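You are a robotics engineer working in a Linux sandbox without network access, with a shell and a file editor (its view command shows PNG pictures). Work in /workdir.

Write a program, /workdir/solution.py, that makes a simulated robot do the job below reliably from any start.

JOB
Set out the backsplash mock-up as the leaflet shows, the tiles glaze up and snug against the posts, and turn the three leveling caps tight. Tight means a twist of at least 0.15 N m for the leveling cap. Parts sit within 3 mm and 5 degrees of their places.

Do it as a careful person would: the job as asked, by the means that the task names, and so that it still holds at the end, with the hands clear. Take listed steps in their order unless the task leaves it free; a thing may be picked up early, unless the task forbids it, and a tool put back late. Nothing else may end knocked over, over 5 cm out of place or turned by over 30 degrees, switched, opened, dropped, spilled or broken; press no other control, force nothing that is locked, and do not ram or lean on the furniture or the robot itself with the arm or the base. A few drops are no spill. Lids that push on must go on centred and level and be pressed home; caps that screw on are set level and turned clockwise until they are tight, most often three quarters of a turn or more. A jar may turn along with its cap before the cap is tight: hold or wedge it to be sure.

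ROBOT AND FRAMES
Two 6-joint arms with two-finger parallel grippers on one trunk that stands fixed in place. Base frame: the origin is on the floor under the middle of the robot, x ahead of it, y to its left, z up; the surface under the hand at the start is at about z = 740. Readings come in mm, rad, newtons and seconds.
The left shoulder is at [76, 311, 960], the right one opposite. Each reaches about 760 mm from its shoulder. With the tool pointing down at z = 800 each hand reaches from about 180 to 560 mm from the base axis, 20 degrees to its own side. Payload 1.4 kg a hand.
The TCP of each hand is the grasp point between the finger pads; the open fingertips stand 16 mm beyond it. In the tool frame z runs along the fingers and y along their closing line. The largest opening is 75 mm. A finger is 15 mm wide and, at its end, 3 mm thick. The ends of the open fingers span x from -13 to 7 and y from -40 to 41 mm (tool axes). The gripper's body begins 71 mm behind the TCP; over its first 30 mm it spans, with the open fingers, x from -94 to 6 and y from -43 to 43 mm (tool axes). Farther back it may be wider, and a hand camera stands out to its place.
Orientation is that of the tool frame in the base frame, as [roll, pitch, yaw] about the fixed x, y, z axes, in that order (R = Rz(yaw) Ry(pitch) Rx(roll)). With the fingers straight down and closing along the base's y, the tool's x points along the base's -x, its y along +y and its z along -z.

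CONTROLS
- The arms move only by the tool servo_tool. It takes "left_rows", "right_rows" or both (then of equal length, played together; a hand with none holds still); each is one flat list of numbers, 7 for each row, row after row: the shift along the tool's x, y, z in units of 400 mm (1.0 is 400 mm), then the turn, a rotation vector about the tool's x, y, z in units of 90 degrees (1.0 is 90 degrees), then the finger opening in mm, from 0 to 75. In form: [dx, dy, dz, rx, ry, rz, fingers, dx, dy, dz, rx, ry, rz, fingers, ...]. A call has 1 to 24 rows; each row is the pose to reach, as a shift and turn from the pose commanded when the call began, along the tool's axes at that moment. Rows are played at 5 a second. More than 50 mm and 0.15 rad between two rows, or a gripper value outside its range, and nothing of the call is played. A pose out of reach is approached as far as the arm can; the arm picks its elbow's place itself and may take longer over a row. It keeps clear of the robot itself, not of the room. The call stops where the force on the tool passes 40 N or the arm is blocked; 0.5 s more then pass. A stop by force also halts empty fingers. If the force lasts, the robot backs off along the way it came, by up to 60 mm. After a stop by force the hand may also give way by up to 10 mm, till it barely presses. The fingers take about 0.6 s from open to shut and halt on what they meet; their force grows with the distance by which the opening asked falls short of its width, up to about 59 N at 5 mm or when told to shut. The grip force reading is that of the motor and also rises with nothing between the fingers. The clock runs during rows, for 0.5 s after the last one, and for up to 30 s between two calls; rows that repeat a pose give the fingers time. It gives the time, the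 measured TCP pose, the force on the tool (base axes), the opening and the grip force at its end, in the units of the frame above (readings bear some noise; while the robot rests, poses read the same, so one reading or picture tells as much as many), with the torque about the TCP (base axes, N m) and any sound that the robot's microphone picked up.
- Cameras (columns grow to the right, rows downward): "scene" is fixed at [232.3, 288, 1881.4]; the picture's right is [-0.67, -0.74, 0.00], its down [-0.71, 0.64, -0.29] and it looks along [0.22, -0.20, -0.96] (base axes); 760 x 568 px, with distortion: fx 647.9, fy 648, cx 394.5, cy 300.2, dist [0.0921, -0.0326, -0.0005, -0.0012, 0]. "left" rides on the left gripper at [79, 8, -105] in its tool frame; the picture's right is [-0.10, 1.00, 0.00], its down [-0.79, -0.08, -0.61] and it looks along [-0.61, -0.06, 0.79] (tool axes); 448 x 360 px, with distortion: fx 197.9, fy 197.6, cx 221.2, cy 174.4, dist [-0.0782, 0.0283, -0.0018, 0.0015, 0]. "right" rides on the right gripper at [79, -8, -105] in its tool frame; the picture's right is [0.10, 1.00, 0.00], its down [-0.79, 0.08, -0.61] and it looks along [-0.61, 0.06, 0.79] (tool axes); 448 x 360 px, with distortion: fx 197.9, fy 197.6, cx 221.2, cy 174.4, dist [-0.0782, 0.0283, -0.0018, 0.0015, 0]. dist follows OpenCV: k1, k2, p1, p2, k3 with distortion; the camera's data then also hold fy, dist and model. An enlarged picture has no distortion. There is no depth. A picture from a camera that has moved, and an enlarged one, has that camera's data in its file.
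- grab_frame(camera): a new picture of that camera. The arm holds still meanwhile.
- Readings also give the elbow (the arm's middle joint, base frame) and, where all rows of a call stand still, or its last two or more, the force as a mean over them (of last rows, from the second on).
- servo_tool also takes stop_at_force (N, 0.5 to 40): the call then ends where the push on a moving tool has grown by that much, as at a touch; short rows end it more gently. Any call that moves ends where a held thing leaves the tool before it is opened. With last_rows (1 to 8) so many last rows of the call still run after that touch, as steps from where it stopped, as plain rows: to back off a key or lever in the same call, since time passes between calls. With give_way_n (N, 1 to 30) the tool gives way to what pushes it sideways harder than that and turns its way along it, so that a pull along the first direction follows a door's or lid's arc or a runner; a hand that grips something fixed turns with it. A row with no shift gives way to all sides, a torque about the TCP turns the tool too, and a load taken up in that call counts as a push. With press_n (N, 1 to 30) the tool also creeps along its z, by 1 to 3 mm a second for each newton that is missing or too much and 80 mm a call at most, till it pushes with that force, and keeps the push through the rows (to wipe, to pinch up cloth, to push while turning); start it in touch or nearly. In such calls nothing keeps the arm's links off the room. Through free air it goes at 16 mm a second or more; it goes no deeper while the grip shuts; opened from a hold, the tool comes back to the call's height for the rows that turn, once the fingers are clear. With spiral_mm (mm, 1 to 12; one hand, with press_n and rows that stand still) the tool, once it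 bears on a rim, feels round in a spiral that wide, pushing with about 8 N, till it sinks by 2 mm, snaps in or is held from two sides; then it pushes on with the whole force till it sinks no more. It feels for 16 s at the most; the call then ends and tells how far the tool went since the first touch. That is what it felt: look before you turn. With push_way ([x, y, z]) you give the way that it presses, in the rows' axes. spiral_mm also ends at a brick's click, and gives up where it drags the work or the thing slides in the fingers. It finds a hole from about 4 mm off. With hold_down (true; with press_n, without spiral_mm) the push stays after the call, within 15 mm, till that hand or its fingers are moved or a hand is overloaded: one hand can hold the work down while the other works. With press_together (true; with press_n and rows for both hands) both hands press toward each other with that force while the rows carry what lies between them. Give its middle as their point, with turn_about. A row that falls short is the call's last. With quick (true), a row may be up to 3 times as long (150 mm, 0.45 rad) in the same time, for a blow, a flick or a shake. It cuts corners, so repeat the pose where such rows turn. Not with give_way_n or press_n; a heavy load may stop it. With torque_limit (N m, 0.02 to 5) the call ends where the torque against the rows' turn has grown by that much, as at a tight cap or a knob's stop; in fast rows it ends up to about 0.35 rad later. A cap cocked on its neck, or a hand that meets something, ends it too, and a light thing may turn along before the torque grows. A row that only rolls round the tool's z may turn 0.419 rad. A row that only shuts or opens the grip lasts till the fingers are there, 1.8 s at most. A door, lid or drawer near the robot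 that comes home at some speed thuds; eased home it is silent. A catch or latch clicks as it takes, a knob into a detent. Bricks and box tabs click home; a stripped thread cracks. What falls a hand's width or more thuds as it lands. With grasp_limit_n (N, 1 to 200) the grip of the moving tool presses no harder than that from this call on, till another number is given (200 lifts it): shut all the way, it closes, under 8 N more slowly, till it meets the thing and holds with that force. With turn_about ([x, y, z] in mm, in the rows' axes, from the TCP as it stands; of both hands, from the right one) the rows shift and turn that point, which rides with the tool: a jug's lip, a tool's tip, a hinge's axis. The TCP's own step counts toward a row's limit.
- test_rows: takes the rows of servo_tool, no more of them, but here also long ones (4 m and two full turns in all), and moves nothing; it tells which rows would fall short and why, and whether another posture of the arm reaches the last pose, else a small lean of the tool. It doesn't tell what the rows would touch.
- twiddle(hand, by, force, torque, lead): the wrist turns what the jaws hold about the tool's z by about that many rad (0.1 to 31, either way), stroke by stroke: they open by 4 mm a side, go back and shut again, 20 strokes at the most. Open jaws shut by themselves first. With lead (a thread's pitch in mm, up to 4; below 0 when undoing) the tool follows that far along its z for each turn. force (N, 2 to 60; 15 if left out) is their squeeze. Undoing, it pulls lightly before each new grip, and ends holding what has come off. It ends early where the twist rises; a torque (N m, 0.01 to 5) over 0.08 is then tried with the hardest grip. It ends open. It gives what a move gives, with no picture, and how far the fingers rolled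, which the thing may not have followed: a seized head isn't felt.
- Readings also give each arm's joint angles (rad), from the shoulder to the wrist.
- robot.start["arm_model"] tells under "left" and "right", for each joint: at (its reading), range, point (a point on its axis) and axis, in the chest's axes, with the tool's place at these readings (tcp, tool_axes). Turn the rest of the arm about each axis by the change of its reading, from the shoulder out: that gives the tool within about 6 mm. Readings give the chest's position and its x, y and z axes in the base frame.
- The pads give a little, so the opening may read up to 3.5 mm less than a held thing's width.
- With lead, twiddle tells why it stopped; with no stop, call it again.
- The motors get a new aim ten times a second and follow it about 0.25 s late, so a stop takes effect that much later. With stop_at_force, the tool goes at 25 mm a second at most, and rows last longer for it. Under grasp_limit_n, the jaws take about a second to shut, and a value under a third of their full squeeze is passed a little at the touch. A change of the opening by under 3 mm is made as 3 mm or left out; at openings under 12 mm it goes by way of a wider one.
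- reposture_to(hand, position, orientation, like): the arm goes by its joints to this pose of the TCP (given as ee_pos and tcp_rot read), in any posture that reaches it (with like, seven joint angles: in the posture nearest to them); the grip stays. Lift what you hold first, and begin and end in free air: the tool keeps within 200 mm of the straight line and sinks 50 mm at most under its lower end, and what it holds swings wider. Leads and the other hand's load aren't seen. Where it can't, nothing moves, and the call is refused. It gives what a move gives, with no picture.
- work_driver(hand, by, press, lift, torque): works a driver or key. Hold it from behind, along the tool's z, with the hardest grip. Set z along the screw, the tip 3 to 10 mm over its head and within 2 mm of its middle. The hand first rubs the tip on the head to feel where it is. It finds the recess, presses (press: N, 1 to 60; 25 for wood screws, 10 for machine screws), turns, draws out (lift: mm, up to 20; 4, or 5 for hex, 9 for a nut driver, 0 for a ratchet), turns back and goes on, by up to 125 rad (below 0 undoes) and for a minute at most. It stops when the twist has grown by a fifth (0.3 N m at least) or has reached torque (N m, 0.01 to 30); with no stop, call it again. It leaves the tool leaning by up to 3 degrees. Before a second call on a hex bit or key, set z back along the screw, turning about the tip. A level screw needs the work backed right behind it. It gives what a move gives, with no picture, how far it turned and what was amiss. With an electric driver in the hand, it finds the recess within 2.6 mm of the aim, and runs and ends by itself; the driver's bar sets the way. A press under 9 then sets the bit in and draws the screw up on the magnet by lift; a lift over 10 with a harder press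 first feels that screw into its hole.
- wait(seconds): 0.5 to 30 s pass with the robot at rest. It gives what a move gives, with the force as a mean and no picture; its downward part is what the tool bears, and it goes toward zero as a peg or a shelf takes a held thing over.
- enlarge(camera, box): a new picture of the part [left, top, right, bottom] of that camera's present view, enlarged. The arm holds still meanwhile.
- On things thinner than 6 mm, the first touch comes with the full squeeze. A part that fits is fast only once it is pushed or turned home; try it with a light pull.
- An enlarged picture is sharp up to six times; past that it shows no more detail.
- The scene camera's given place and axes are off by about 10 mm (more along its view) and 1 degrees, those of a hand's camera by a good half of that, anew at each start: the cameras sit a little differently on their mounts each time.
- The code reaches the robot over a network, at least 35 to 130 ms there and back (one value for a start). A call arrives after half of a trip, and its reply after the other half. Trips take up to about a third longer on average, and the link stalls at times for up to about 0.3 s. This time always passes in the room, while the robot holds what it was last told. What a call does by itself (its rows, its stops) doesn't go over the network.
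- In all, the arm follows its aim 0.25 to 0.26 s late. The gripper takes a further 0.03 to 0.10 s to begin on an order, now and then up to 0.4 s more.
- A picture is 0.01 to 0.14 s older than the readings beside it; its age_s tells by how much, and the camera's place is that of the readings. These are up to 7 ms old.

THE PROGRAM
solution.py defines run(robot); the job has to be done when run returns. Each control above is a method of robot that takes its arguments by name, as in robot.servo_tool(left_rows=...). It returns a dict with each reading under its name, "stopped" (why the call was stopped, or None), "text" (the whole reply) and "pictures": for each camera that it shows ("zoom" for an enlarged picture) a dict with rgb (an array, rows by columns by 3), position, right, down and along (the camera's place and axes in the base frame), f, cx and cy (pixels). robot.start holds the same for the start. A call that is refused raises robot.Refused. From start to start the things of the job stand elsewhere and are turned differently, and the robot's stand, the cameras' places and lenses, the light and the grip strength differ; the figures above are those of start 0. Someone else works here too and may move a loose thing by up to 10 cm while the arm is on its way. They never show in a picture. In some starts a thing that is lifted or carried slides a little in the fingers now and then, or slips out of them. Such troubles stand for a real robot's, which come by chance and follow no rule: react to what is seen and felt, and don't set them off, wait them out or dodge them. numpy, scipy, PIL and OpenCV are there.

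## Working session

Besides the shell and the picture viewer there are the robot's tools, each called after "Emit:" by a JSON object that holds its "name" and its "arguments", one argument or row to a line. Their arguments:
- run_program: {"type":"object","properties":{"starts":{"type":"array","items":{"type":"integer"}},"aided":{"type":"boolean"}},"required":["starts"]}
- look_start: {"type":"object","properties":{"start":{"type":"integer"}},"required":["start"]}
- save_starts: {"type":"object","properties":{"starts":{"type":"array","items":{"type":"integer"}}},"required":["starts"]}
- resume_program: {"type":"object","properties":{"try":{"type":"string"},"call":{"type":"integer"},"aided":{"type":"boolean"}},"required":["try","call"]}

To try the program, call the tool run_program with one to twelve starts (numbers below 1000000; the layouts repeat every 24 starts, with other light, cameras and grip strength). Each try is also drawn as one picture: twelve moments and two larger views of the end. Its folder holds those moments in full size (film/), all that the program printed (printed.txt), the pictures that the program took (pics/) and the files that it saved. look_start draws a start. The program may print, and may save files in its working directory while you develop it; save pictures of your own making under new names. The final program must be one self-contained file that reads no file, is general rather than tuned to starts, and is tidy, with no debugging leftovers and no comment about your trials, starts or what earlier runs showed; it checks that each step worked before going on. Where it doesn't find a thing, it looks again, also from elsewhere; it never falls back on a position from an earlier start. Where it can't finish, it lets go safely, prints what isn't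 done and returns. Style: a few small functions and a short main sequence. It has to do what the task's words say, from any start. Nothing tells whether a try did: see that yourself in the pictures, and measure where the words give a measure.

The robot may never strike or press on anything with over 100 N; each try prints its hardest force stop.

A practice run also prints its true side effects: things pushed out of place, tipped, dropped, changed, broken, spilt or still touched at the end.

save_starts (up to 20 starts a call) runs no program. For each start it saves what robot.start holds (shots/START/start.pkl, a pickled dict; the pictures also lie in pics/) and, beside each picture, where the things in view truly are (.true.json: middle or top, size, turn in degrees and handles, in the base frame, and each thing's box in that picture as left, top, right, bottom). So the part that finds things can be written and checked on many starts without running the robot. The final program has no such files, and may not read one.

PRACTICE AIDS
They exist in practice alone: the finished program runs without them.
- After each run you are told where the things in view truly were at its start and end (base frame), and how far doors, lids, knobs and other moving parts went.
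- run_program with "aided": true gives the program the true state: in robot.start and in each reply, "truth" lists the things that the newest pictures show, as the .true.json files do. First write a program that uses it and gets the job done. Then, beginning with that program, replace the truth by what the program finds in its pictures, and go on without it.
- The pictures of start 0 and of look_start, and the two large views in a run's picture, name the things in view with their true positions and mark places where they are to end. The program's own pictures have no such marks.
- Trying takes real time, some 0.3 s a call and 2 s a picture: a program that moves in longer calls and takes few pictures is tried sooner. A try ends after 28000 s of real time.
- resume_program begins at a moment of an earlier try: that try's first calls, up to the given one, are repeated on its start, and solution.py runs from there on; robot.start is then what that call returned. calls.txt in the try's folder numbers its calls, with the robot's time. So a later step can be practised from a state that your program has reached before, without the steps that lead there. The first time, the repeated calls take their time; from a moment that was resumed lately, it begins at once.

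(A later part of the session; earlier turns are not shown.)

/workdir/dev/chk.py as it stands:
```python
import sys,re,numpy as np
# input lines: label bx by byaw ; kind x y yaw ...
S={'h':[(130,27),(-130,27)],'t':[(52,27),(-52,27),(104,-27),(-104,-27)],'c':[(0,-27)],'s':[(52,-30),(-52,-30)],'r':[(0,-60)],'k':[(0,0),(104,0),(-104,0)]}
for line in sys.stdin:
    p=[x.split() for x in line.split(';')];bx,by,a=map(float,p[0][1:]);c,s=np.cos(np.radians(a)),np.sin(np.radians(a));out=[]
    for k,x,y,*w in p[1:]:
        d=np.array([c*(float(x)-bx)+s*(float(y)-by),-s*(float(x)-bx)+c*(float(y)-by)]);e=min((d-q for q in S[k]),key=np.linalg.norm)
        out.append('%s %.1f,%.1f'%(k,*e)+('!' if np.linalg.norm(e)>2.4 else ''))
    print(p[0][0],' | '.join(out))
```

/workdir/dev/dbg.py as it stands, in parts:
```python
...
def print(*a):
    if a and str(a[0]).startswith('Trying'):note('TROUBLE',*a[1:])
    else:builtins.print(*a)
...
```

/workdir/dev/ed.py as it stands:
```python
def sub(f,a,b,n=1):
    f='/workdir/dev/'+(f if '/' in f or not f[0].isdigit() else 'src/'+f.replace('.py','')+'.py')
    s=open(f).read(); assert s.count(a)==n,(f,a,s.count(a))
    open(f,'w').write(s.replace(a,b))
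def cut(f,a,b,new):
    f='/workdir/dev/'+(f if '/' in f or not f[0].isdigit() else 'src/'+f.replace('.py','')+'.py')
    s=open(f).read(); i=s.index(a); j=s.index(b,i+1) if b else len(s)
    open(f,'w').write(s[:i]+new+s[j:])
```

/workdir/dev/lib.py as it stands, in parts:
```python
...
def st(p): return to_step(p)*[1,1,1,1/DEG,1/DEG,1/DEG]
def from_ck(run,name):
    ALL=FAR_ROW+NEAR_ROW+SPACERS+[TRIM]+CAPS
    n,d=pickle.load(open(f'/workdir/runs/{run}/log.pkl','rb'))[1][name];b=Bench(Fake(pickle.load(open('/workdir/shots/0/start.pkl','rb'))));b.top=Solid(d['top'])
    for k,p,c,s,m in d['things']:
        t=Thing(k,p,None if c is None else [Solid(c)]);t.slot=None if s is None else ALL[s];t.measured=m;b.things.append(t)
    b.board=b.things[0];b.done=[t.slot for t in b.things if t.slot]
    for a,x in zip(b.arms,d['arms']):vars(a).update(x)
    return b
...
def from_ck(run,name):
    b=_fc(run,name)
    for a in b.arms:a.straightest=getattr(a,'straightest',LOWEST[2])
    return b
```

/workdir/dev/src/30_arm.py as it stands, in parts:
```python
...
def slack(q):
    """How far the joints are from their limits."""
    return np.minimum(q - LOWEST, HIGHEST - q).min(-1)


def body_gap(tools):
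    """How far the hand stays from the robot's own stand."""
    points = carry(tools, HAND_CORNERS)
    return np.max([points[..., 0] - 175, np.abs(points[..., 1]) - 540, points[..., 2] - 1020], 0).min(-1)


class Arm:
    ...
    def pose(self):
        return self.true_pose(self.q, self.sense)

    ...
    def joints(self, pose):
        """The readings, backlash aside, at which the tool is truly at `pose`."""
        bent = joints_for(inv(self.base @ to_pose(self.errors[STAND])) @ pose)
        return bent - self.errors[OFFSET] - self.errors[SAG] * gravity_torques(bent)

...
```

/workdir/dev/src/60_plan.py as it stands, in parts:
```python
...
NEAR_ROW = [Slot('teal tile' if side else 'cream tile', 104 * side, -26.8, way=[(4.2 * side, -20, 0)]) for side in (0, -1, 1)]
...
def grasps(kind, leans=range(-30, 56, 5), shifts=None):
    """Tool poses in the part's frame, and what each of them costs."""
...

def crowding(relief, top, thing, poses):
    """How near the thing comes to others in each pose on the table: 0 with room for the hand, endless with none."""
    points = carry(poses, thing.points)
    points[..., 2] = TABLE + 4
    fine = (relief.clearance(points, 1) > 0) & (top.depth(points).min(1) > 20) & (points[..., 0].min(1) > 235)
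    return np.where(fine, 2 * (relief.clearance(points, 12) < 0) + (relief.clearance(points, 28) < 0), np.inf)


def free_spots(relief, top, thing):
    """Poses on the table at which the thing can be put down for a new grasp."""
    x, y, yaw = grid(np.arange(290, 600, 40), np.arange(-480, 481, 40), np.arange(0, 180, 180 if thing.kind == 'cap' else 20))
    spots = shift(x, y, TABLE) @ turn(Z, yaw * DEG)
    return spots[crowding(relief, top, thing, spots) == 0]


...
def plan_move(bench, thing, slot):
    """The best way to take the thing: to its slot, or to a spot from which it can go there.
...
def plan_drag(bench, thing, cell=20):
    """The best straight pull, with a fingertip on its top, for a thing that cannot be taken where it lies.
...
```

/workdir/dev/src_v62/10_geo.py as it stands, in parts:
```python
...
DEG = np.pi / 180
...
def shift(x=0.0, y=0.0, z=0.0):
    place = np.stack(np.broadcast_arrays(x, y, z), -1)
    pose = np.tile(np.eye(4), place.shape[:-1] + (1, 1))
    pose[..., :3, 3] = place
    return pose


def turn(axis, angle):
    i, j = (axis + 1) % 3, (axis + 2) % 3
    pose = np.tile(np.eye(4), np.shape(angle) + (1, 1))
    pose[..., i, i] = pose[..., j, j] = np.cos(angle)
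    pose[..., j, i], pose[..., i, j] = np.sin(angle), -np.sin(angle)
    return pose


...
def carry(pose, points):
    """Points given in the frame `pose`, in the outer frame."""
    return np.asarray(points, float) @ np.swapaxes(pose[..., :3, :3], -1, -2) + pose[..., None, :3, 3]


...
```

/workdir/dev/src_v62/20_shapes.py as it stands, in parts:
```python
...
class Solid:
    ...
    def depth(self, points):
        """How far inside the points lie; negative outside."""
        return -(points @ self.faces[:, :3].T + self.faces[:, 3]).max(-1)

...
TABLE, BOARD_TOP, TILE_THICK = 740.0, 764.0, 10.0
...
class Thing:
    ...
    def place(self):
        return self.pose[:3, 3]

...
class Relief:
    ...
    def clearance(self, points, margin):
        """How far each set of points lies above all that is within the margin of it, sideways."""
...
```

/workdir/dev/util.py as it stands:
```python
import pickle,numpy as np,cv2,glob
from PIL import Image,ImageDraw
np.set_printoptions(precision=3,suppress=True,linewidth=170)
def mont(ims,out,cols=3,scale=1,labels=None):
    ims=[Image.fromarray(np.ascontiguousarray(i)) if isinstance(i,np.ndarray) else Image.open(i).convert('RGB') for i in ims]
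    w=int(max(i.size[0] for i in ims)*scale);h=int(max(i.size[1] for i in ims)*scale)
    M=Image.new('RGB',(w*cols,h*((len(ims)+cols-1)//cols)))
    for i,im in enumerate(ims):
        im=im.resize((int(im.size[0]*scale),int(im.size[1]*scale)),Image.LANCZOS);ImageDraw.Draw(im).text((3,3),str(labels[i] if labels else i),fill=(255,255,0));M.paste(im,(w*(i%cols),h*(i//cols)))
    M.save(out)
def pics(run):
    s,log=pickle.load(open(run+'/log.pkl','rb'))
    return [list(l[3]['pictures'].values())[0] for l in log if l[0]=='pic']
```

Emit:
{"name": "run_program", "arguments": {
  "starts": [144,147,125,126,151,152,129,154,131,157,138,140]
}}

```text
start 144: the program ran to its end; ended at 2130 s after 1021 calls; force stops 0; side effects: none; picture: runs/063_start144/film.png
truly, at the start (base frame, mm): tile mock-up board middle [477.0, 31.0, 769.0], turned -95.0 degrees; cream half tile middle [697.0, -362.0, 745.0], turned -111.0 degrees; teal subway tile middle [284.0, 285.0, 745.0], turned -13.0 degrees; teal subway tile middle [610.0, 473.0, 745.0], turned -100.0 degrees; cream half tile middle [477.0, -342.0, 745.0], turned -80.0 degrees; teal subway tile middle [642.0, 271.0, 745.0], turned 9.0 degrees; cream subway tile middle [499.0, 312.0, 745.0], turned -57.0 degrees; teal subway tile middle [496.0, 516.0, 745.0], turned -154.0 degrees; joint spacer middle [687.0, -270.0, 752.0], turned -119.0 degrees; joint spacer middle [308.0, -391.0, 752.0], turned 157.0 degrees; edge trim middle [307.0, -77.0, 745.0], turned -102.0 degrees; leveling cap middle [391.0, -272.0, 757.0], turned 101.0 degrees; leveling cap middle [388.0, -363.0, 757.0], turned 162.0 degrees; leveling cap middle [407.0, -437.0, 757.0], turned -70.0 degrees
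truly, at the end (base frame, mm): tile mock-up board middle [477.0, 30.0, 769.0], turned -95.0 degrees; cream half tile middle [492.0, -102.0, 769.0], turned -95.0 degrees; teal subway tile middle [459.0, 136.0, 769.0], turned 85.0 degrees; teal subway tile middle [441.0, -71.0, 769.0], turned 84.0 degrees; cream half tile middle [515.0, 157.0, 769.0], turned 85.0 degrees; teal subway tile middle [499.0, -24.0, 769.0], turned -95.0 degrees; cream subway tile middle [450.0, 32.0, 769.0], turned -95.0 degrees; teal subway tile middle [509.0, 80.0, 769.0], turned 86.0 degrees; joint spacer middle [450.0, 84.0, 778.0], turned -95.0 degrees; joint spacer middle [442.0, -19.0, 778.0], turned -96.0 degrees; edge trim middle [417.0, 35.0, 769.0], turned -95.0 degrees; leveling cap middle [486.0, 134.0, 791.0], turned 113.0 degrees; leveling cap middle [468.0, -74.0, 791.0], turned -31.0 degrees; leveling cap middle [477.0, 30.0, 791.0], turned -66.0 degrees
Trying again: the half tile is not in the fingers
Trying again: the half tile is not in the fingers

start 147: the program ran to its end; ended at 2266 s after 1108 calls; force stops 0; side effects: none; picture: runs/063_start147/film.png
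truly, at the start (base frame, mm): tile mock-up board middle [425.0, -186.0, 769.0], turned 16.0 degrees; cream half tile middle [732.0, -585.0, 745.0], turned 57.0 degrees; teal subway tile middle [346.0, 7.0, 745.0], turned -175.0 degrees; teal subway tile middle [618.0, 244.0, 745.0], turned 87.0 degrees; cream half tile middle [542.0, -626.0, 745.0], turned -133.0 degrees; teal subway tile middle [693.0, 39.0, 745.0], turned 28.0 degrees; cream subway tile middle [520.0, 47.0, 745.0], turned -85.0 degrees; teal subway tile middle [500.0, 254.0, 745.0], turned -144.0 degrees; joint spacer middle [382.0, -364.0, 752.0], turned -115.0 degrees; joint spacer middle [506.0, -367.0, 752.0], turned 67.0 degrees; edge trim middle [713.0, -209.0, 745.0], turned 86.0 degrees; leveling cap middle [263.0, -405.0, 757.0], turned 106.0 degrees; leveling cap middle [327.0, -387.0, 757.0], turned 153.0 degrees; leveling cap middle [388.0, -415.0, 757.0], turned -15.0 degrees
truly, at the end (base frame, mm): tile mock-up board middle [424.0, -186.0, 769.0], turned 16.0 degrees; cream half tile middle [541.0, -123.0, 769.0], turned -163.0 degrees; teal subway tile middle [366.0, -174.0, 769.0], turned -163.0 degrees; teal subway tile middle [331.0, -241.0, 769.0], turned 16.0 degrees; cream half tile middle [291.0, -197.0, 769.0], turned -163.0 degrees; teal subway tile middle [532.0, -183.0, 769.0], turned 16.0 degrees; cream subway tile middle [431.0, -212.0, 769.0], turned -164.0 degrees; teal subway tile middle [466.0, -145.0, 769.0], turned -164.0 degrees; joint spacer middle [382.0, -230.0, 778.0], turned -164.0 degrees; joint spacer middle [481.0, -200.0, 778.0], turned 16.0 degrees; edge trim middle [440.0, -243.0, 769.0], turned 16.0 degrees; leveling cap middle [524.0,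 -157.0, 791.0], turned -100.0 degrees; leveling cap middle [324.0, -215.0, 791.0], turned -15.0 degrees; leveling cap middle [424.0, -186.0, 791.0], turned 76.0 degrees

start 125: the program ran to its end; ended at 1919 s after 947 calls; force stops 0; side effects: none; picture: runs/063_start125/film.png
truly, at the start (base frame, mm): tile mock-up board middle [474.0, -83.0, 769.0], turned -88.0 degrees; cream half tile middle [629.0, -455.0, 745.0], turned -82.0 degrees; teal subway tile middle [263.0, 140.0, 745.0], turned -10.0 degrees; teal subway tile middle [379.0, 369.0, 745.0], turned -96.0 degrees; cream half tile middle [426.0, -478.0, 745.0], turned 171.0 degrees; teal subway tile middle [617.0, 221.0, 745.0], turned 89.0 degrees; cream subway tile middle [516.0, 201.0, 745.0], turned -143.0 degrees; teal subway tile middle [347.0, 231.0, 745.0], turned 157.0 degrees; joint spacer middle [400.0, -556.0, 752.0], turned 64.0 degrees; joint spacer middle [516.0, -436.0, 752.0], turned -85.0 degrees; edge trim middle [611.0, -67.0, 745.0], turned -82.0 degrees; leveling cap middle [410.0, -310.0, 757.0], turned -162.0 degrees; leveling cap middle [283.0, -268.0, 757.0], turned -22.0 degrees; leveling cap middle [423.0, -400.0, 757.0], turned -11.0 degrees
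truly, at the end (base frame, mm): tile mock-up board middle [473.0, -83.0, 769.0], turned -88.0 degrees; cream half tile middle [504.0, -212.0, 769.0], turned 92.0 degrees; teal subway tile middle [502.0, -134.0, 769.0], turned -89.0 degrees; teal subway tile middle [498.0, -30.0, 769.0], turned 93.0 degrees; cream half tile middle [496.0, 47.0, 769.0], turned -88.0 degrees; teal subway tile middle [449.0, -187.0, 769.0], turned 92.0 degrees; cream subway tile middle [446.0, -84.0, 769.0], turned 92.0 degrees; teal subway tile middle [442.0, 20.0, 769.0], turned 92.0 degrees; joint spacer middle [445.0, -136.0, 778.0], turned 92.0 degrees; joint spacer middle [441.0, -32.0, 778.0], turned -88.0 degrees; edge trim middle [413.0, -85.0, 769.0], turned -88.0 degrees; leveling cap middle [469.0, 21.0, 791.0], turned -174.0 degrees; leveling cap middle [476.0, -187.0, 791.0], turned 74.0 degrees; leveling cap middle [473.0, -83.0, 791.0], turned -104.0 degrees
Trying again: the cap is not where it was

start 126: the program ran to its end; ended at 1889 s after 941 calls; force stops 0; side effects: none; picture: runs/063_start126/film.png
truly, at the start (base frame, mm): tile mock-up board middle [460.0, 73.0, 769.0], turned -89.0 degrees; cream half tile middle [531.0, -298.0, 745.0], turned 142.0 degrees; teal subway tile middle [279.0, 293.0, 745.0], turned 122.0 degrees; teal subway tile middle [342.0, 448.0, 745.0], turned 136.0 degrees; cream half tile middle [442.0, -372.0, 745.0], turned -71.0 degrees; teal subway tile middle [621.0, 325.0, 745.0], turned 141.0 degrees; cream subway tile middle [476.0, 377.0, 745.0], turned -84.0 degrees; teal subway tile middle [468.0, 556.0, 745.0], turned -91.0 degrees; joint spacer middle [650.0, -244.0, 752.0], turned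 -73.0 degrees; joint spacer middle [337.0, -131.0, 752.0], turned 137.0 degrees; edge trim middle [653.0, 55.0, 745.0], turned -88.0 degrees; leveling cap middle [313.0, -31.0, 757.0], turned -121.0 degrees; leveling cap middle [273.0, -132.0, 757.0], turned 114.0 degrees; leveling cap middle [297.0, -275.0, 757.0], turned -62.0 degrees
truly, at the end (base frame, mm): tile mock-up board middle [459.0, 73.0, 769.0], turned -88.0 degrees; cream half tile middle [482.0, 204.0, 769.0], turned -89.0 degrees; teal subway tile middle [435.0, -32.0, 769.0], turned 92.0 degrees; teal subway tile middle [484.0, 126.0, 769.0], turned 92.0 degrees; cream half tile middle [489.0, -56.0, 769.0], turned 92.0 degrees; teal subway tile middle [428.0, 177.0, 769.0], turned 92.0 degrees; cream subway tile middle [431.0, 73.0, 769.0], turned 91.0 degrees; teal subway tile middle [487.0, 22.0, 769.0], turned 92.0 degrees; joint spacer middle [428.0, 124.0, 778.0], turned -88.0 degrees; joint spacer middle [429.0, 20.0, 778.0], turned 94.0 degrees; edge trim middle [399.0, 72.0, 769.0], turned -88.0 degrees; leveling cap middle [459.0, 73.0, 791.0], turned 82.0 degrees; leveling cap middle [455.0, 177.0, 791.0], turned 158.0 degrees; leveling cap middle [462.0, -31.0, 791.0], turned 68.0 degrees

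start 151: the program ran to its end; ended at 1958 s after 972 calls; force stops 0; side effects: none; picture: runs/063_start151/film.png
truly, at the start (base frame, mm): tile mock-up board middle [486.0, -82.0, 769.0], turned -86.0 degrees; cream half tile middle [764.0, -390.0, 745.0], turned -14.0 degrees; teal subway tile middle [311.0, 116.0, 745.0], turned 14.0 degrees; teal subway tile middle [578.0, 372.0, 745.0], turned -85.0 degrees; cream half tile middle [543.0, -455.0, 745.0], turned 1.0 degrees; teal subway tile middle [647.0, 229.0, 745.0], turned -93.0 degrees; cream subway tile middle [443.0, 192.0, 745.0], turned -88.0 degrees; teal subway tile middle [457.0, 329.0, 745.0], turned -55.0 degrees; joint spacer middle [715.0, -258.0, 752.0], turned 172.0 degrees; joint spacer middle [685.0, -315.0, 752.0], turned -103.0 degrees; edge trim middle [642.0, -72.0, 745.0], turned -103.0 degrees; leveling cap middle [386.0, -340.0, 757.0], turned 169.0 degrees; leveling cap middle [466.0, -319.0, 757.0], turned -146.0 degrees; leveling cap middle [403.0, -499.0, 757.0], turned 69.0 degrees
truly, at the end (base frame, mm): tile mock-up board middle [485.0, -82.0, 769.0], turned -86.0 degrees; cream half tile middle [521.0, -210.0, 769.0], turned 94.0 degrees; teal subway tile middle [516.0, -133.0, 769.0], turned 94.0 degrees; teal subway tile middle [452.0, 20.0, 769.0], turned -86.0 degrees; cream half tile middle [504.0, 49.0, 769.0], turned 94.0 degrees; teal subway tile middle [466.0, -187.0, 769.0], turned -86.0 degrees; cream subway tile middle [459.0, -84.0, 769.0], turned -86.0 degrees; teal subway tile middle [510.0, -28.0, 769.0], turned -85.0 degrees; joint spacer middle [451.0, -32.0, 778.0], turned -86.0 degrees; joint spacer middle [459.0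, -136.0, 778.0], turned -86.0 degrees; edge trim middle [426.0, -86.0, 769.0], turned -86.0 degrees; leveling cap middle [492.0, -186.0, 791.0], turned -104.0 degrees; leveling cap middle [485.0, -82.0, 791.0], turned 105.0 degrees; leveling cap middle [478.0, 22.0, 791.0], turned -157.0 degrees

start 152: the program ran to its end; ended at 2866 s after 1423 calls; force stops 0; side effects: none; picture: runs/063_start152/film.png
truly, at the start (base frame, mm): tile mock-up board middle [468.0, 80.0, 769.0], turned -90.0 degrees; cream half tile middle [698.0, -276.0, 745.0], turned -120.0 degrees; teal subway tile middle [311.0, 274.0, 745.0], turned 49.0 degrees; teal subway tile middle [445.0, 581.0, 745.0], turned 45.0 degrees; cream half tile middle [473.0, -310.0, 745.0], turned -112.0 degrees; teal subway tile middle [637.0, 293.0, 745.0], turned -129.0 degrees; cream subway tile middle [505.0, 336.0, 745.0], turned -72.0 degrees; teal subway tile middle [268.0, 491.0, 745.0], turned 68.0 degrees; joint spacer middle [356.0, -60.0, 752.0], turned 48.0 degrees; joint spacer middle [409.0, -204.0, 752.0], turned -90.0 degrees; edge trim middle [599.0, 5.0, 745.0], turned -81.0 degrees; leveling cap middle [272.0, -139.0, 757.0], turned -54.0 degrees; leveling cap middle [362.0, -217.0, 757.0], turned -79.0 degrees; leveling cap middle [401.0, -307.0, 757.0], turned -63.0 degrees
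truly, at the end (base frame, mm): tile mock-up board middle [466.0, 80.0, 769.0], turned -90.0 degrees; cream half tile middle [493.0, -50.0, 769.0], turned -90.0 degrees; teal subway tile middle [439.0, -23.0, 769.0], turned 90.0 degrees; teal subway tile middle [493.0, 132.0, 769.0], turned -90.0 degrees; cream half tile middle [494.0, 210.0, 769.0], turned 89.0 degrees; teal subway tile middle [493.0, 28.0, 769.0], turned 90.0 degrees; cream subway tile middle [439.0, 80.0, 769.0], turned 90.0 degrees; teal subway tile middle [439.0, 185.0, 769.0], turned 90.0 degrees; joint spacer middle [437.0, 29.0, 778.0], turned 91.0 degrees; joint spacer middle [437.0, 133.0, 778.0], turned -90.0 degrees; edge trim middle [406.0, 80.0, 769.0], turned -90.0 degrees; leveling cap middle [466.0, 80.0, 791.0], turned -11.0 degrees; leveling cap middle [466.0, 184.0, 791.0], turned 5.0 degrees; leveling cap middle [466.0, -24.0, 791.0], turned 81.0 degrees
Trying again: the teal tile is not where it was
Trying again: the trim is not in the fingers
Trying again: the spacer is not to be seen in its place

start 129: the program ran to its end; ended at 2520 s after 1255 calls; force stops 0; side effects: none; picture: runs/063_start129/film.png
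truly, at the start (base frame, mm): tile mock-up board middle [538.0, 36.0, 769.0], turned -91.0 degrees; cream half tile middle [645.0, -331.0, 745.0], turned 34.0 degrees; teal subway tile middle [365.0, 175.0, 745.0], turned -126.0 degrees; teal subway tile middle [605.0, 514.0, 745.0], turned -76.0 degrees; cream half tile middle [512.0, -328.0, 745.0], turned -71.0 degrees; teal subway tile middle [730.0, 336.0, 745.0], turned -28.0 degrees; cream subway tile middle [457.0, 299.0, 745.0], turned -79.0 degrees; teal subway tile middle [293.0, 352.0, 745.0], turned -33.0 degrees; joint spacer middle [425.0, -70.0, 752.0], turned 92.0 degrees; joint spacer middle [472.0, -417.0, 752.0], turned 127.0 degrees; edge trim middle [693.0, -2.0, 745.0], turned -88.0 degrees; leveling cap middle [352.0, -126.0, 757.0], turned -142.0 degrees; leveling cap middle [432.0, -211.0, 757.0], turned 88.0 degrees; leveling cap middle [397.0, -378.0, 757.0], turned 32.0 degrees
truly, at the end (base frame, mm): tile mock-up board middle [536.0, 36.0, 769.0], turned -91.0 degrees; cream half tile middle [561.0, -95.0, 769.0], turned 89.0 degrees; teal subway tile middle [565.0, 88.0, 769.0], turned 90.0 degrees; teal subway tile middle [508.0, -67.0, 769.0], turned 89.0 degrees; cream half tile middle [565.0, 165.0, 769.0], turned -91.0 degrees; teal subway tile middle [510.0, 140.0, 769.0], turned -91.0 degrees; cream subway tile middle [510.0, 36.0, 769.0], turned -91.0 degrees; teal subway tile middle [563.0, -17.0, 769.0], turned -91.0 degrees; joint spacer middle [507.0, 89.0, 778.0], turned 89.0 degrees; joint spacer middle [506.0, -16.0, 778.0], turned 89.0 degrees; edge trim middle [477.0, 37.0, 769.0], turned 89.0 degrees; leveling cap middle [536.0, 36.0, 791.0], turned -59.0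 degrees; leveling cap middle [538.0, 140.0, 791.0], turned 123.0 degrees; leveling cap middle [535.0, -68.0, 791.0], turned -171.0 degrees
Trying again: the right hand does not come to rest where it should

start 154: the program ran to its end; ended at 1165 s after 639 calls; force stops 0; side effects: none; picture: runs/063_start154/film.png
truly, at the start (base frame, mm): tile mock-up board middle [490.0, 67.0, 769.0], turned -86.0 degrees; cream half tile middle [558.0, -303.0, 745.0], turned -12.0 degrees; teal subway tile middle [263.0, 313.0, 745.0], turned 67.0 degrees; teal subway tile middle [531.0, 530.0, 745.0], turned 90.0 degrees; cream half tile middle [459.0, -288.0, 745.0], turned -105.0 degrees; teal subway tile middle [640.0, 420.0, 745.0], turned 48.0 degrees; cream subway tile middle [467.0, 392.0, 745.0], turned -73.0 degrees; teal subway tile middle [242.0, 531.0, 745.0], turned -76.0 degrees; joint spacer middle [262.0, -175.0, 752.0], turned 74.0 degrees; joint spacer middle [721.0, -322.0, 752.0], turned 0.0 degrees; edge trim middle [632.0, 18.0, 745.0], turned -84.0 degrees; leveling cap middle [335.0, -44.0, 757.0], turned -132.0 degrees; leveling cap middle [385.0, -198.0, 757.0], turned 158.0 degrees; leveling cap middle [347.0, -313.0, 757.0], turned -55.0 degrees
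truly, at the end (base frame, mm): tile mock-up board middle [490.0, 67.0, 769.0], turned -86.0 degrees; cream half tile middle [526.0, -60.0, 769.0], turned 94.0 degrees; teal subway tile middle [513.0, 121.0, 769.0], turned -86.0 degrees; teal subway tile middle [521.0, 18.0, 769.0], turned -86.0 degrees; cream half tile middle [507.0, 199.0, 769.0], turned 95.0 degrees; teal subway tile middle [456.0, 170.0, 769.0], turned -86.0 degrees; cream subway tile middle [464.0, 65.0, 769.0], turned 94.0 degrees; teal subway tile middle [209.0, 477.0, 745.0], turned -75.0 degrees; joint spacer middle [262.0, -175.0, 752.0], turned 74.0 degrees; joint spacer middle [721.0, -322.0, 752.0], turned 0.0 degrees; edge trim middle [632.0, 18.0, 745.0], turned -84.0 degrees; leveling cap middle [335.0, -44.0, 757.0], turned -132.0 degrees; leveling cap middle [385.0, -198.0, 757.0], turned 158.0 degrees; leveling cap middle [347.0, -313.0, 757.0], turned -55.0 degrees
Trying again: the teal tile is not where it was
Trying again: the teal tile is out of reach
Trying again: the teal tile is out of reach
Trying again: the teal tile is out of reach
Trying again: the teal tile is out of reach
Trying again: the teal tile is out of reach
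Trying again: the teal tile is out of reach
Trying again: the teal tile is out of reach
Trying again: the teal tile is out of reach
Trying again: the teal tile is out of reach
Trying again: the teal tile is out of reach
Trying again: the teal tile is out of reach
Trying again: the teal tile is out of reach
Stopped: the teal tile at (104, -27) on the board is not in place.  Not done: the teal tile at (104, -27) on the board; the spacer at (-52, -30) on the board; the spacer at (52, -30) on the board; the trim at (0, -60) on the board; the cap at (0, 0) on the board; the cap at (-104, 0) on the board; the cap at (104, 0) on the board.

start 131: the program ran to its end; ended at 2084 s after 1034 calls; force stops 0; side effects: none; picture: runs/063_start131/film.png
truly, at the start (base frame, mm): tile mock-up board middle [488.0, -70.0, 769.0], turned -97.0 degrees; cream half tile middle [712.0, -556.0, 745.0], turned 117.0 degrees; teal subway tile middle [383.0, 234.0, 745.0], turned -90.0 degrees; teal subway tile middle [486.0, 347.0, 745.0], turned -85.0 degrees; cream half tile middle [538.0, -552.0, 745.0], turned -81.0 degrees; teal subway tile middle [679.0, 276.0, 745.0], turned 132.0 degrees; cream subway tile middle [538.0, 204.0, 745.0], turned -85.0 degrees; teal subway tile middle [320.0, 377.0, 745.0], turned 62.0 degrees; joint spacer middle [601.0, -435.0, 752.0], turned 124.0 degrees; joint spacer middle [666.0, -287.0, 752.0], turned 105.0 degrees; edge trim middle [653.0, -77.0, 745.0], turned -89.0 degrees; leveling cap middle [417.0, -304.0, 757.0], turned -60.0 degrees; leveling cap middle [492.0, -363.0, 757.0], turned 177.0 degrees; leveling cap middle [448.0, -436.0, 757.0], turned -160.0 degrees
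truly, at the end (base frame, mm): tile mock-up board middle [481.0, -72.0, 769.0], turned -95.0 degrees; cream half tile middle [497.0, -204.0, 769.0], turned -95.0 degrees; teal subway tile middle [512.0, -23.0, 769.0], turned -95.0 degrees; teal subway tile middle [504.0, -127.0, 769.0], turned -95.0 degrees; cream half tile middle [520.0, 54.0, 769.0], turned 83.0 degrees; teal subway tile middle [445.0, -173.0, 769.0], turned 85.0 degrees; cream subway tile middle [454.0, -70.0, 769.0], turned -95.0 degrees; teal subway tile middle [463.0, 34.0, 769.0], turned -95.0 degrees; joint spacer middle [446.0, -122.0, 778.0], turned 85.0 degrees; joint spacer middle [454.0, -17.0, 778.0], turned 86.0 degrees; edge trim middle [421.0, -67.0, 769.0], turned -95.0 degrees; leveling cap middle [472.0, -176.0, 791.0], turned -173.0 degrees; leveling cap middle [481.0, -72.0, 791.0], turned -122.0 degrees; leveling cap middle [490.0, 31.0, 791.0], turned 11.0 degrees

start 157: the program ran to its end; ended at 2022 s after 1026 calls; force stops 0; side effects: none; picture: runs/063_start157/film.png
truly, at the start (base frame, mm): tile mock-up board middle [470.0, 24.0, 769.0], turned -93.0 degrees; cream half tile middle [626.0, -229.0, 745.0], turned -116.0 degrees; teal subway tile middle [272.0, 217.0, 745.0], turned 51.0 degrees; teal subway tile middle [505.0, 559.0, 745.0], turned -6.0 degrees; cream half tile middle [463.0, -370.0, 745.0], turned -65.0 degrees; teal subway tile middle [590.0, 302.0, 745.0], turned 142.0 degrees; cream subway tile middle [418.0, 304.0, 745.0], turned 78.0 degrees; teal subway tile middle [311.0, 414.0, 745.0], turned -80.0 degrees; joint spacer middle [475.0, -307.0, 752.0], turned 37.0 degrees; joint spacer middle [550.0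, -351.0, 752.0], turned 53.0 degrees; edge trim middle [614.0, 61.0, 745.0], turned -99.0 degrees; leveling cap middle [317.0, -108.0, 757.0], turned -64.0 degrees; leveling cap middle [257.0, -234.0, 757.0], turned 118.0 degrees; leveling cap middle [416.0, -213.0, 757.0], turned -132.0 degrees
truly, at the end (base frame, mm): tile mock-up board middle [471.0, 25.0, 769.0], turned -93.0 degrees; cream half tile middle [490.0, -107.0, 769.0], turned -94.0 degrees; teal subway tile middle [438.0, -77.0, 769.0], turned 87.0 degrees; teal subway tile middle [496.0, -29.0, 769.0], turned -93.0 degrees; cream half tile middle [505.0, 153.0, 769.0], turned -93.0 degrees; teal subway tile middle [501.0, 75.0, 769.0], turned 88.0 degrees; cream subway tile middle [444.0, 27.0, 769.0], turned -93.0 degrees; teal subway tile middle [449.0, 130.0, 769.0], turned 87.0 degrees; joint spacer middle [437.0, -25.0, 778.0], turned 87.0 degrees; joint spacer middle [443.0, 78.0, 778.0], turned 87.0 degrees; edge trim middle [411.0, 28.0, 769.0], turned -93.0 degrees; leveling cap middle [476.0, 129.0, 791.0], turned 23.0 degrees; leveling cap middle [465.0, -79.0, 791.0], turned 20.0 degrees; leveling cap middle [471.0, 25.0, 791.0], turned -156.0 degrees
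Trying again: the cap is not where it was

start 138: the program ran to its end; ended at 2213 s after 1069 calls; force stops 0; side effects: none; picture: runs/063_start138/film.png
truly, at the start (base frame, mm): tile mock-up board middle [512.0, -97.0, 769.0], turned 101.0 degrees; cream half tile middle [714.0, -472.0, 745.0], turned 44.0 degrees; teal subway tile middle [409.0, 205.0, 745.0], turned -146.0 degrees; teal subway tile middle [616.0, 421.0, 745.0], turned -98.0 degrees; cream half tile middle [622.0, -475.0, 745.0], turned 169.0 degrees; teal subway tile middle [644.0, 277.0, 745.0], turned 34.0 degrees; cream subway tile middle [529.0, 198.0, 745.0], turned 86.0 degrees; teal subway tile middle [380.0, 383.0, 745.0], turned 101.0 degrees; joint spacer middle [348.0, -540.0, 752.0], turned -70.0 degrees; joint spacer middle [493.0, -515.0, 752.0], turned -49.0 degrees; edge trim middle [688.0, 9.0, 745.0], turned 82.0 degrees; leveling cap middle [360.0, -197.0, 757.0], turned -98.0 degrees; leveling cap middle [452.0, -426.0, 757.0], turned 170.0 degrees; leveling cap middle [379.0, -465.0, 757.0], turned -110.0 degrees
truly, at the end (base frame, mm): tile mock-up board middle [511.0, -98.0, 769.0], turned 101.0 degrees; cream half tile middle [460.0, 25.0, 769.0], turned 101.0 degrees; teal subway tile middle [494.0, -153.0, 769.0], turned -80.0 degrees; teal subway tile middle [519.0, 9.0, 769.0], turned 101.0 degrees; cream half tile middle [509.0, -230.0, 769.0], turned -79.0 degrees; teal subway tile middle [557.0, -196.0, 769.0], turned -79.0 degrees; cream subway tile middle [538.0, -94.0, 769.0], turned 101.0 degrees; teal subway tile middle [475.0, -51.0, 769.0], turned -79.0 degrees; joint spacer middle [529.0, -42.0, 778.0], turned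 -78.0 degrees; joint spacer middle [550.0, -144.0, 778.0], turned -79.0 degrees; edge trim middle [570.0, -86.0, 769.0], turned -79.0 degrees; leveling cap middle [492.0, 5.0, 791.0], turned -97.0 degrees; leveling cap middle [511.0, -98.0, 791.0], turned -38.0 degrees; leveling cap middle [530.0, -200.0, 791.0], turned -153.0 degrees
Trying again: the left hand does not come to rest where it should

start 140: the program ran to its end; ended at 2562 s after 1264 calls; force stops 0; side effects: none; picture: runs/063_start140/film.png
truly, at the start (base frame, mm): tile mock-up board middle [512.0, -13.0, 769.0], turned -95.0 degrees; cream half tile middle [506.0, -485.0, 745.0], turned -94.0 degrees; teal subway tile middle [301.0, 330.0, 745.0], turned 7.0 degrees; teal subway tile middle [622.0, 476.0, 745.0], turned -50.0 degrees; cream half tile middle [426.0, -326.0, 745.0], turned -117.0 degrees; teal subway tile middle [589.0, 327.0, 745.0], turned 105.0 degrees; cream subway tile middle [448.0, 270.0, 745.0], turned -72.0 degrees; teal subway tile middle [418.0, 465.0, 745.0], turned -65.0 degrees; joint spacer middle [317.0, -473.0, 752.0], turned -179.0 degrees; joint spacer middle [372.0, -475.0, 752.0], turned -73.0 degrees; edge trim middle [659.0, 174.0, 745.0], turned -87.0 degrees; leveling cap middle [327.0, -171.0, 757.0], turned -70.0 degrees; leveling cap middle [354.0, -241.0, 757.0], turned -22.0 degrees; leveling cap middle [422.0, -403.0, 757.0], turned -173.0 degrees
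truly, at the end (base frame, mm): tile mock-up board middle [512.0, -14.0, 769.0], turned -95.0 degrees; cream half tile middle [552.0, 113.0, 769.0], turned 85.0 degrees; teal subway tile middle [535.0, -69.0, 769.0], turned 84.0 degrees; teal subway tile middle [476.0, -116.0, 769.0], turned -95.0 degrees; cream half tile middle [526.0, -146.0, 769.0], turned -96.0 degrees; teal subway tile middle [495.0, 93.0, 769.0], turned 85.0 degrees; cream subway tile middle [485.0, -13.0, 769.0], turned -95.0 degrees; teal subway tile middle [545.0, 35.0, 769.0], turned -95.0 degrees; joint spacer middle [486.0, 40.0, 778.0], turned -96.0 degrees; joint spacer middle [478.0, -64.0, 778.0], turned -95.0 degrees; edge trim middle [452.0, -9.0, 769.0], turned 85.0 degrees; leveling cap middle [522.0, 90.0, 791.0], turned -7.0 degrees; leveling cap middle [502.0, -118.0, 791.0], turned -82.0 degrees; leveling cap middle [512.0, -14.0, 791.0], turned -21.0 degrees
Trying again: the half tile is not where it was
Trying again: the half tile is not in the fingers
```

```bash
cd /workdir/dev; cmp ../solution.py clean_v62.py && echo same; python3 chk.py <<'E'
144 477 30 -95;h 492 -102;t 459 136;t 441 -71;h 515 157;t 499 -24;c 450 32;t 509 80;s 450 84;s 442 -19;r 417 35
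147 424 -186 16;h 541 -123;t 366 -174;t 331 -241;h 291 -197;t 532 -183;c 431 -212;t 466 -145;s 382 -230;s 481 -200;r 440 -243
125 473 -83 -88;h 504 -212;t 502 -134;t 498 -30;h 496 47;t 449 -187;c 446 -84;t 442 20;s 445 -136;s 441 -32;r 413 -85
126 459 73 -88;h 482 204;t 435 -32;t 484 126;h 489 -56;t 428 177;c 431 73;t 487 22;s 428 124;s 429 20;r 399 72
151 485 -82 -86;h 521 -210;t 516 -133;t 452 20;h 504 49;t 466 -187;c 459 -84;t 510 -28;s 451 -32;s 459 -136;r 426 -86
152 466 80 -90;h 493 -50;t 439 -23;t 493 132;h 494 210;t 493 28;c 439 80;t 439 185;s 437 29;s 437 133;r 406 80
129 536 36 -91;h 561 -95;t 565 88;t 508 -67;h 565 165;t 510 140;c 510 36;t 563 -17;s 507 89;s 506 -16;r 477 37
131 481 -72 -95;h 497 -204;t 512 -23;t 504 -127;h 520 54;t 445 -173;c 454 -70;t 463 34;s 446 -122;s 454 -17;r 421 -67
157 471 25 -93;h 490 -107;t 438 -77;t 496 -29;h 505 153;t 501 75;c 444 27;t 449 130;s 437 -25;s 443 78;r 411 28
138 511 -98 101;h 460 25;t 494 -153;t 519 9;h 509 -230;t 557 -196;c 538 -94;t 475 -51;s 529 -42;s 550 -144;r 570 -86
140 512 -14 -95;h 552 113;t 535 -69;t 476 -116;h 526 -146;t 495 93;c 485 -13;t 545 35;s 486 40;s 478 -64;r 452 -9
E
ls ../runs/063_start154 ../runs/063_start154/film | head -30; ls ../runs/063_start154/pics | wc -l
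```

```text
same
144 h 0.2,-0.6 | t -0.0,-0.2 | t -0.2,-0.1 | h 0.2,-0.2 | t -0.1,-0.4 | c 0.4,-0.1 | t -0.6,0.5 | s 0.6,-1.6 | s -0.1,-0.6 | r 0.2,-0.2
147 h -0.2,1.3 | t -0.4,0.5 | t -0.6,-0.2 | h -0.9,-0.9 | t 0.6,0.1 | c -0.4,0.1 | t -0.3,0.8 | s -0.5,-0.7 | s -1.1,0.8 | r -0.3,0.8
125 h 0.0,-0.5 | t -0.0,0.2 | t -0.1,-0.2 | h 0.9,0.5 | t -0.9,-0.6 | c 0.1,-0.0 | t -0.0,-0.4 | s -0.0,0.2 | s -0.1,-0.2 | r -0.1,-0.0
126 h -0.1,0.6 | t 0.1,-0.6 | t -0.1,-0.2 | h -0.0,-1.5 | t -1.0,-0.4 | c -1.0,-1.0 | t -0.1,-0.8 | s -0.1,0.8 | s -0.1,-1.8 | r -1.1,0.0
151 h 0.2,-0.0 | t 1.0,0.4 | t -0.1,1.2 | h 0.6,1.1 | t -0.6,0.7 | c 0.2,0.9 | t -0.1,1.7 | s -0.2,-0.4 | s 0.1,0.3 | r -0.1,0.9
152 h 0.0,-0.0 | t -1.0,-0.0 | t 0.0,0.0 | h 0.0,1.0 | t 0.0,-0.0 | c -0.0,0.0 | t -1.0,0.0 | s -1.0,1.0 | s -1.0,1.0 | r -0.0,0.0
129 h 0.5,0.3 | t -0.5,1.1 | t -0.5,0.8 | h 0.5,-0.3 | t 0.5,-0.8 | c 0.5,1.0 | t 0.5,0.9 | s -0.5,0.1 | s 0.5,0.9 | r 0.0,1.0
131 h 0.1,0.4 | t 0.5,-0.4 | t 0.8,0.7 | h 1.1,0.9 | t -0.2,-0.1 | c 0.4,-0.1 | t -0.0,-0.2 | s 0.9,-0.5 | s -0.4,-1.7 | r 0.2,-0.2
157 h 0.8,-1.1 | t -0.4,-0.6 | t 0.6,0.8 | h 0.4,0.3 | t 0.5,0.3 | c -0.6,-0.1 | t 0.3,-0.5 | s -0.3,-1.3 | s 0.5,-0.7 | r 0.1,-0.1
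138 h 0.5,-0.4 | t 1.3,0.2 | t -0.5,-1.3 | h 0.8,0.2 | t -1.0,0.5 | c -1.2,-0.3 | t 1.0,-0.6 | s -0.5,1.6 | s -0.6,0.5 | r 0.5,-0.2
140 h -0.0,1.8 | t 0.8,0.7 | t 0.7,0.0 | h 0.3,-1.5 | t -1.1,0.7 | c 1.4,0.0 | t 0.3,1.6 | s 0.5,-0.6 | s 0.8,0.5 | r 0.2,-0.2
../runs/063_start154:
calls.txt
film
film.png
pics
printed.txt
solution.py

../runs/063_start154/film:
00_0s.png
01_34s.png
02_71s.png
03_131s.png
04_198s.png
05_285s.png
06_396s.png
07_552s.png
08_725s.png
09_892s.png
10_1045s.png
11_1165s.png
432
```

View /workdir/runs/063_start154/film.png

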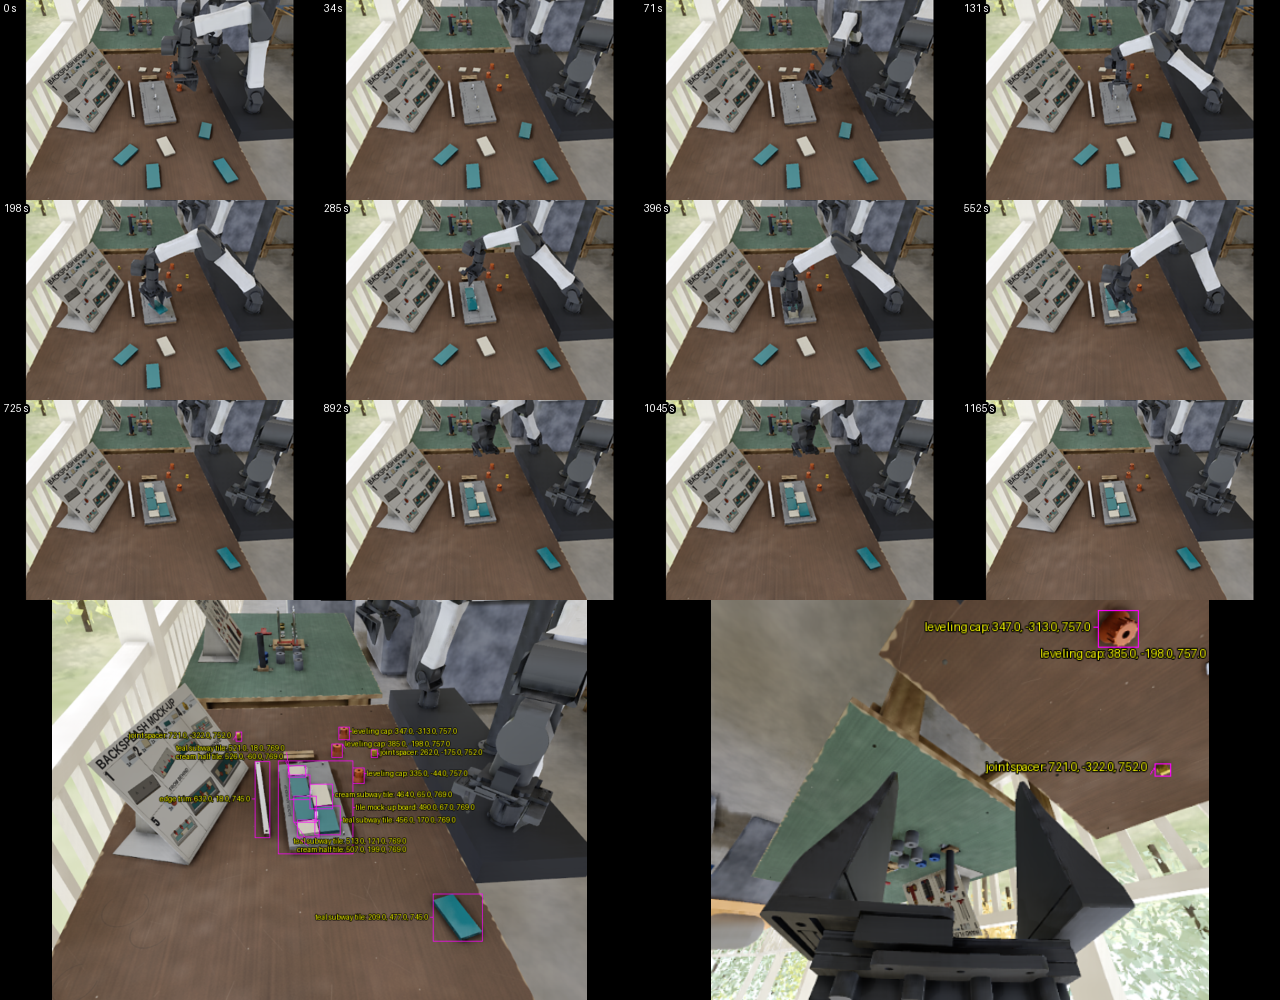

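```bash
cd /workdir/dev; cat > t85.py <<'E'
from lib import *
import time
b=from_ck('058_start130','stock')
print(b.top.corners[::2,:2].round())
t=min((t for t in b.things if t.kind=='teal tile'),key=lambda t:norm(t.place[:2]-(242,531)));print(t.place)
t.pose=shift(209,477,740)@turn(Z,-75*DEG)
tools,cost=grasps(t.kind)
for a in b.arms:
    P_=t.pose@tools;q=a.joints(P_);print(a.side,'in joint range',(slack(q)>.05).sum(),'clear of stand',(body_gap(P_)>8).sum(),'both',((slack(q)>.05)&(body_gap(P_)>8)).sum())
pts=carry(t.pose,t.points);print('min x',pts[:,0].min(),'depth',b.top.depth(pts).min())
t0=time.time();print('move',plan_move(b,t,NEAR_ROW[2]).cost);p=plan_drag(b,t);print('drag',p.cost,None if p.spot is None else (p.spot[:2,3],st(t.pose@p.grasp)),time.time()-t0)
E
python3 t85.py
cat > e35.py <<'E'
from ed import *
cut('60_plan','def crowding','def free_spots','''def inland(top, points):
    """How far each set of points keeps within the part of the table that is well away from its edges and from the robot."""
    return np.minimum(top.depth(points).min(-1) - 20, points[..., X].min(-1) - 235)


def crowding(relief, top, thing, poses):
    """How near the thing comes to others in each pose on the table: 0 with room for the hand, endless with none.

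    Near an edge it may only be on its way inwards.
    """
    points = carry(poses, thing.points)
    points[..., 2] = TABLE + 4
    room, now = inland(top, points), inland(top, carry(thing.pose, thing.points))
    fine = (relief.clearance(points, 1) > 0) & (room > min(now - 1, 0))
    return np.where(fine, 2 * (relief.clearance(points, 12) < 0) + (relief.clearance(points, 28) < 0) + (room < 0), np.inf)


''')
E
python3 e35.py; echo after; python3 t85.py | tail -2
```

```text
[[ 152. -568.]
 [ 674. -560.]
 [ 846. -550.]
 [ 848.  694.]
 [ 778.  730.]
 [ 380.  728.]
 [ 328.  716.]
 [ 150.  574.]]
[230.26 534.08 740.  ]
left in joint range 120 clear of stand 0 both 0
right in joint range 0 clear of stand 0 both 0
min x 171.91090208764726 depth 21.814000268235333
move inf
drag inf None 0.6566872596740723
after
move inf
drag 1.8707083823759807 (array([219.  , 494.32]), array([216.95, 498.72, 766.23, 155.27, -82.99,  -1.08])) 0.809866189956665
```

```bash
cd /workdir/dev; sed -n 76,100p ../runs/063_start154/calls.txt | awk '{printf "%s | ", $0}'; ls ../runs | grep -E "^(054|058|062)_" | tr '\n' ' '
```

```text
76 137.4 s enlarge | 77 147.4 s servo_tool | 78 147.4 s enlarge | 79 150.1 s servo_tool | 80 150.1 s enlarge | 81 154.0 s servo_tool | 82 154.0 s enlarge | 83 157.5 s servo_tool | 84 157.7 s enlarge | 85 162.1 s servo_tool | 86 162.2 s enlarge | 87 165.8 s servo_tool | 88 165.9 s enlarge | 89 176.5 s enlarge | 90 180.0 s servo_tool | 91 180.1 s enlarge | 92 183.9 s servo_tool | 93 184.0 s enlarge | 94 186.4 s servo_tool | 95 188.2 s servo_tool | 96 189.4 s servo_tool | 97 190.9 s servo_tool | 98 192.9 s servo_tool | 99 198.3 s servo_tool | 100 200.9 s servo_tool | 054_start100 054_start101 054_start102 054_start104 054_start105 054_start106 054_start109 054_start111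 054_start95 054_start96 054_start97 054_start98 058_start107 058_start108 058_start114 058_start116 058_start119 058_start120 058_start123 058_start127 058_start128 058_start130 058_start133 058_start135 062_start110 062_start112 062_start113 062_start115 062_start117 062_start118 062_start121 062_start122 062_start124 062_start132 062_start143 062_start159 
```

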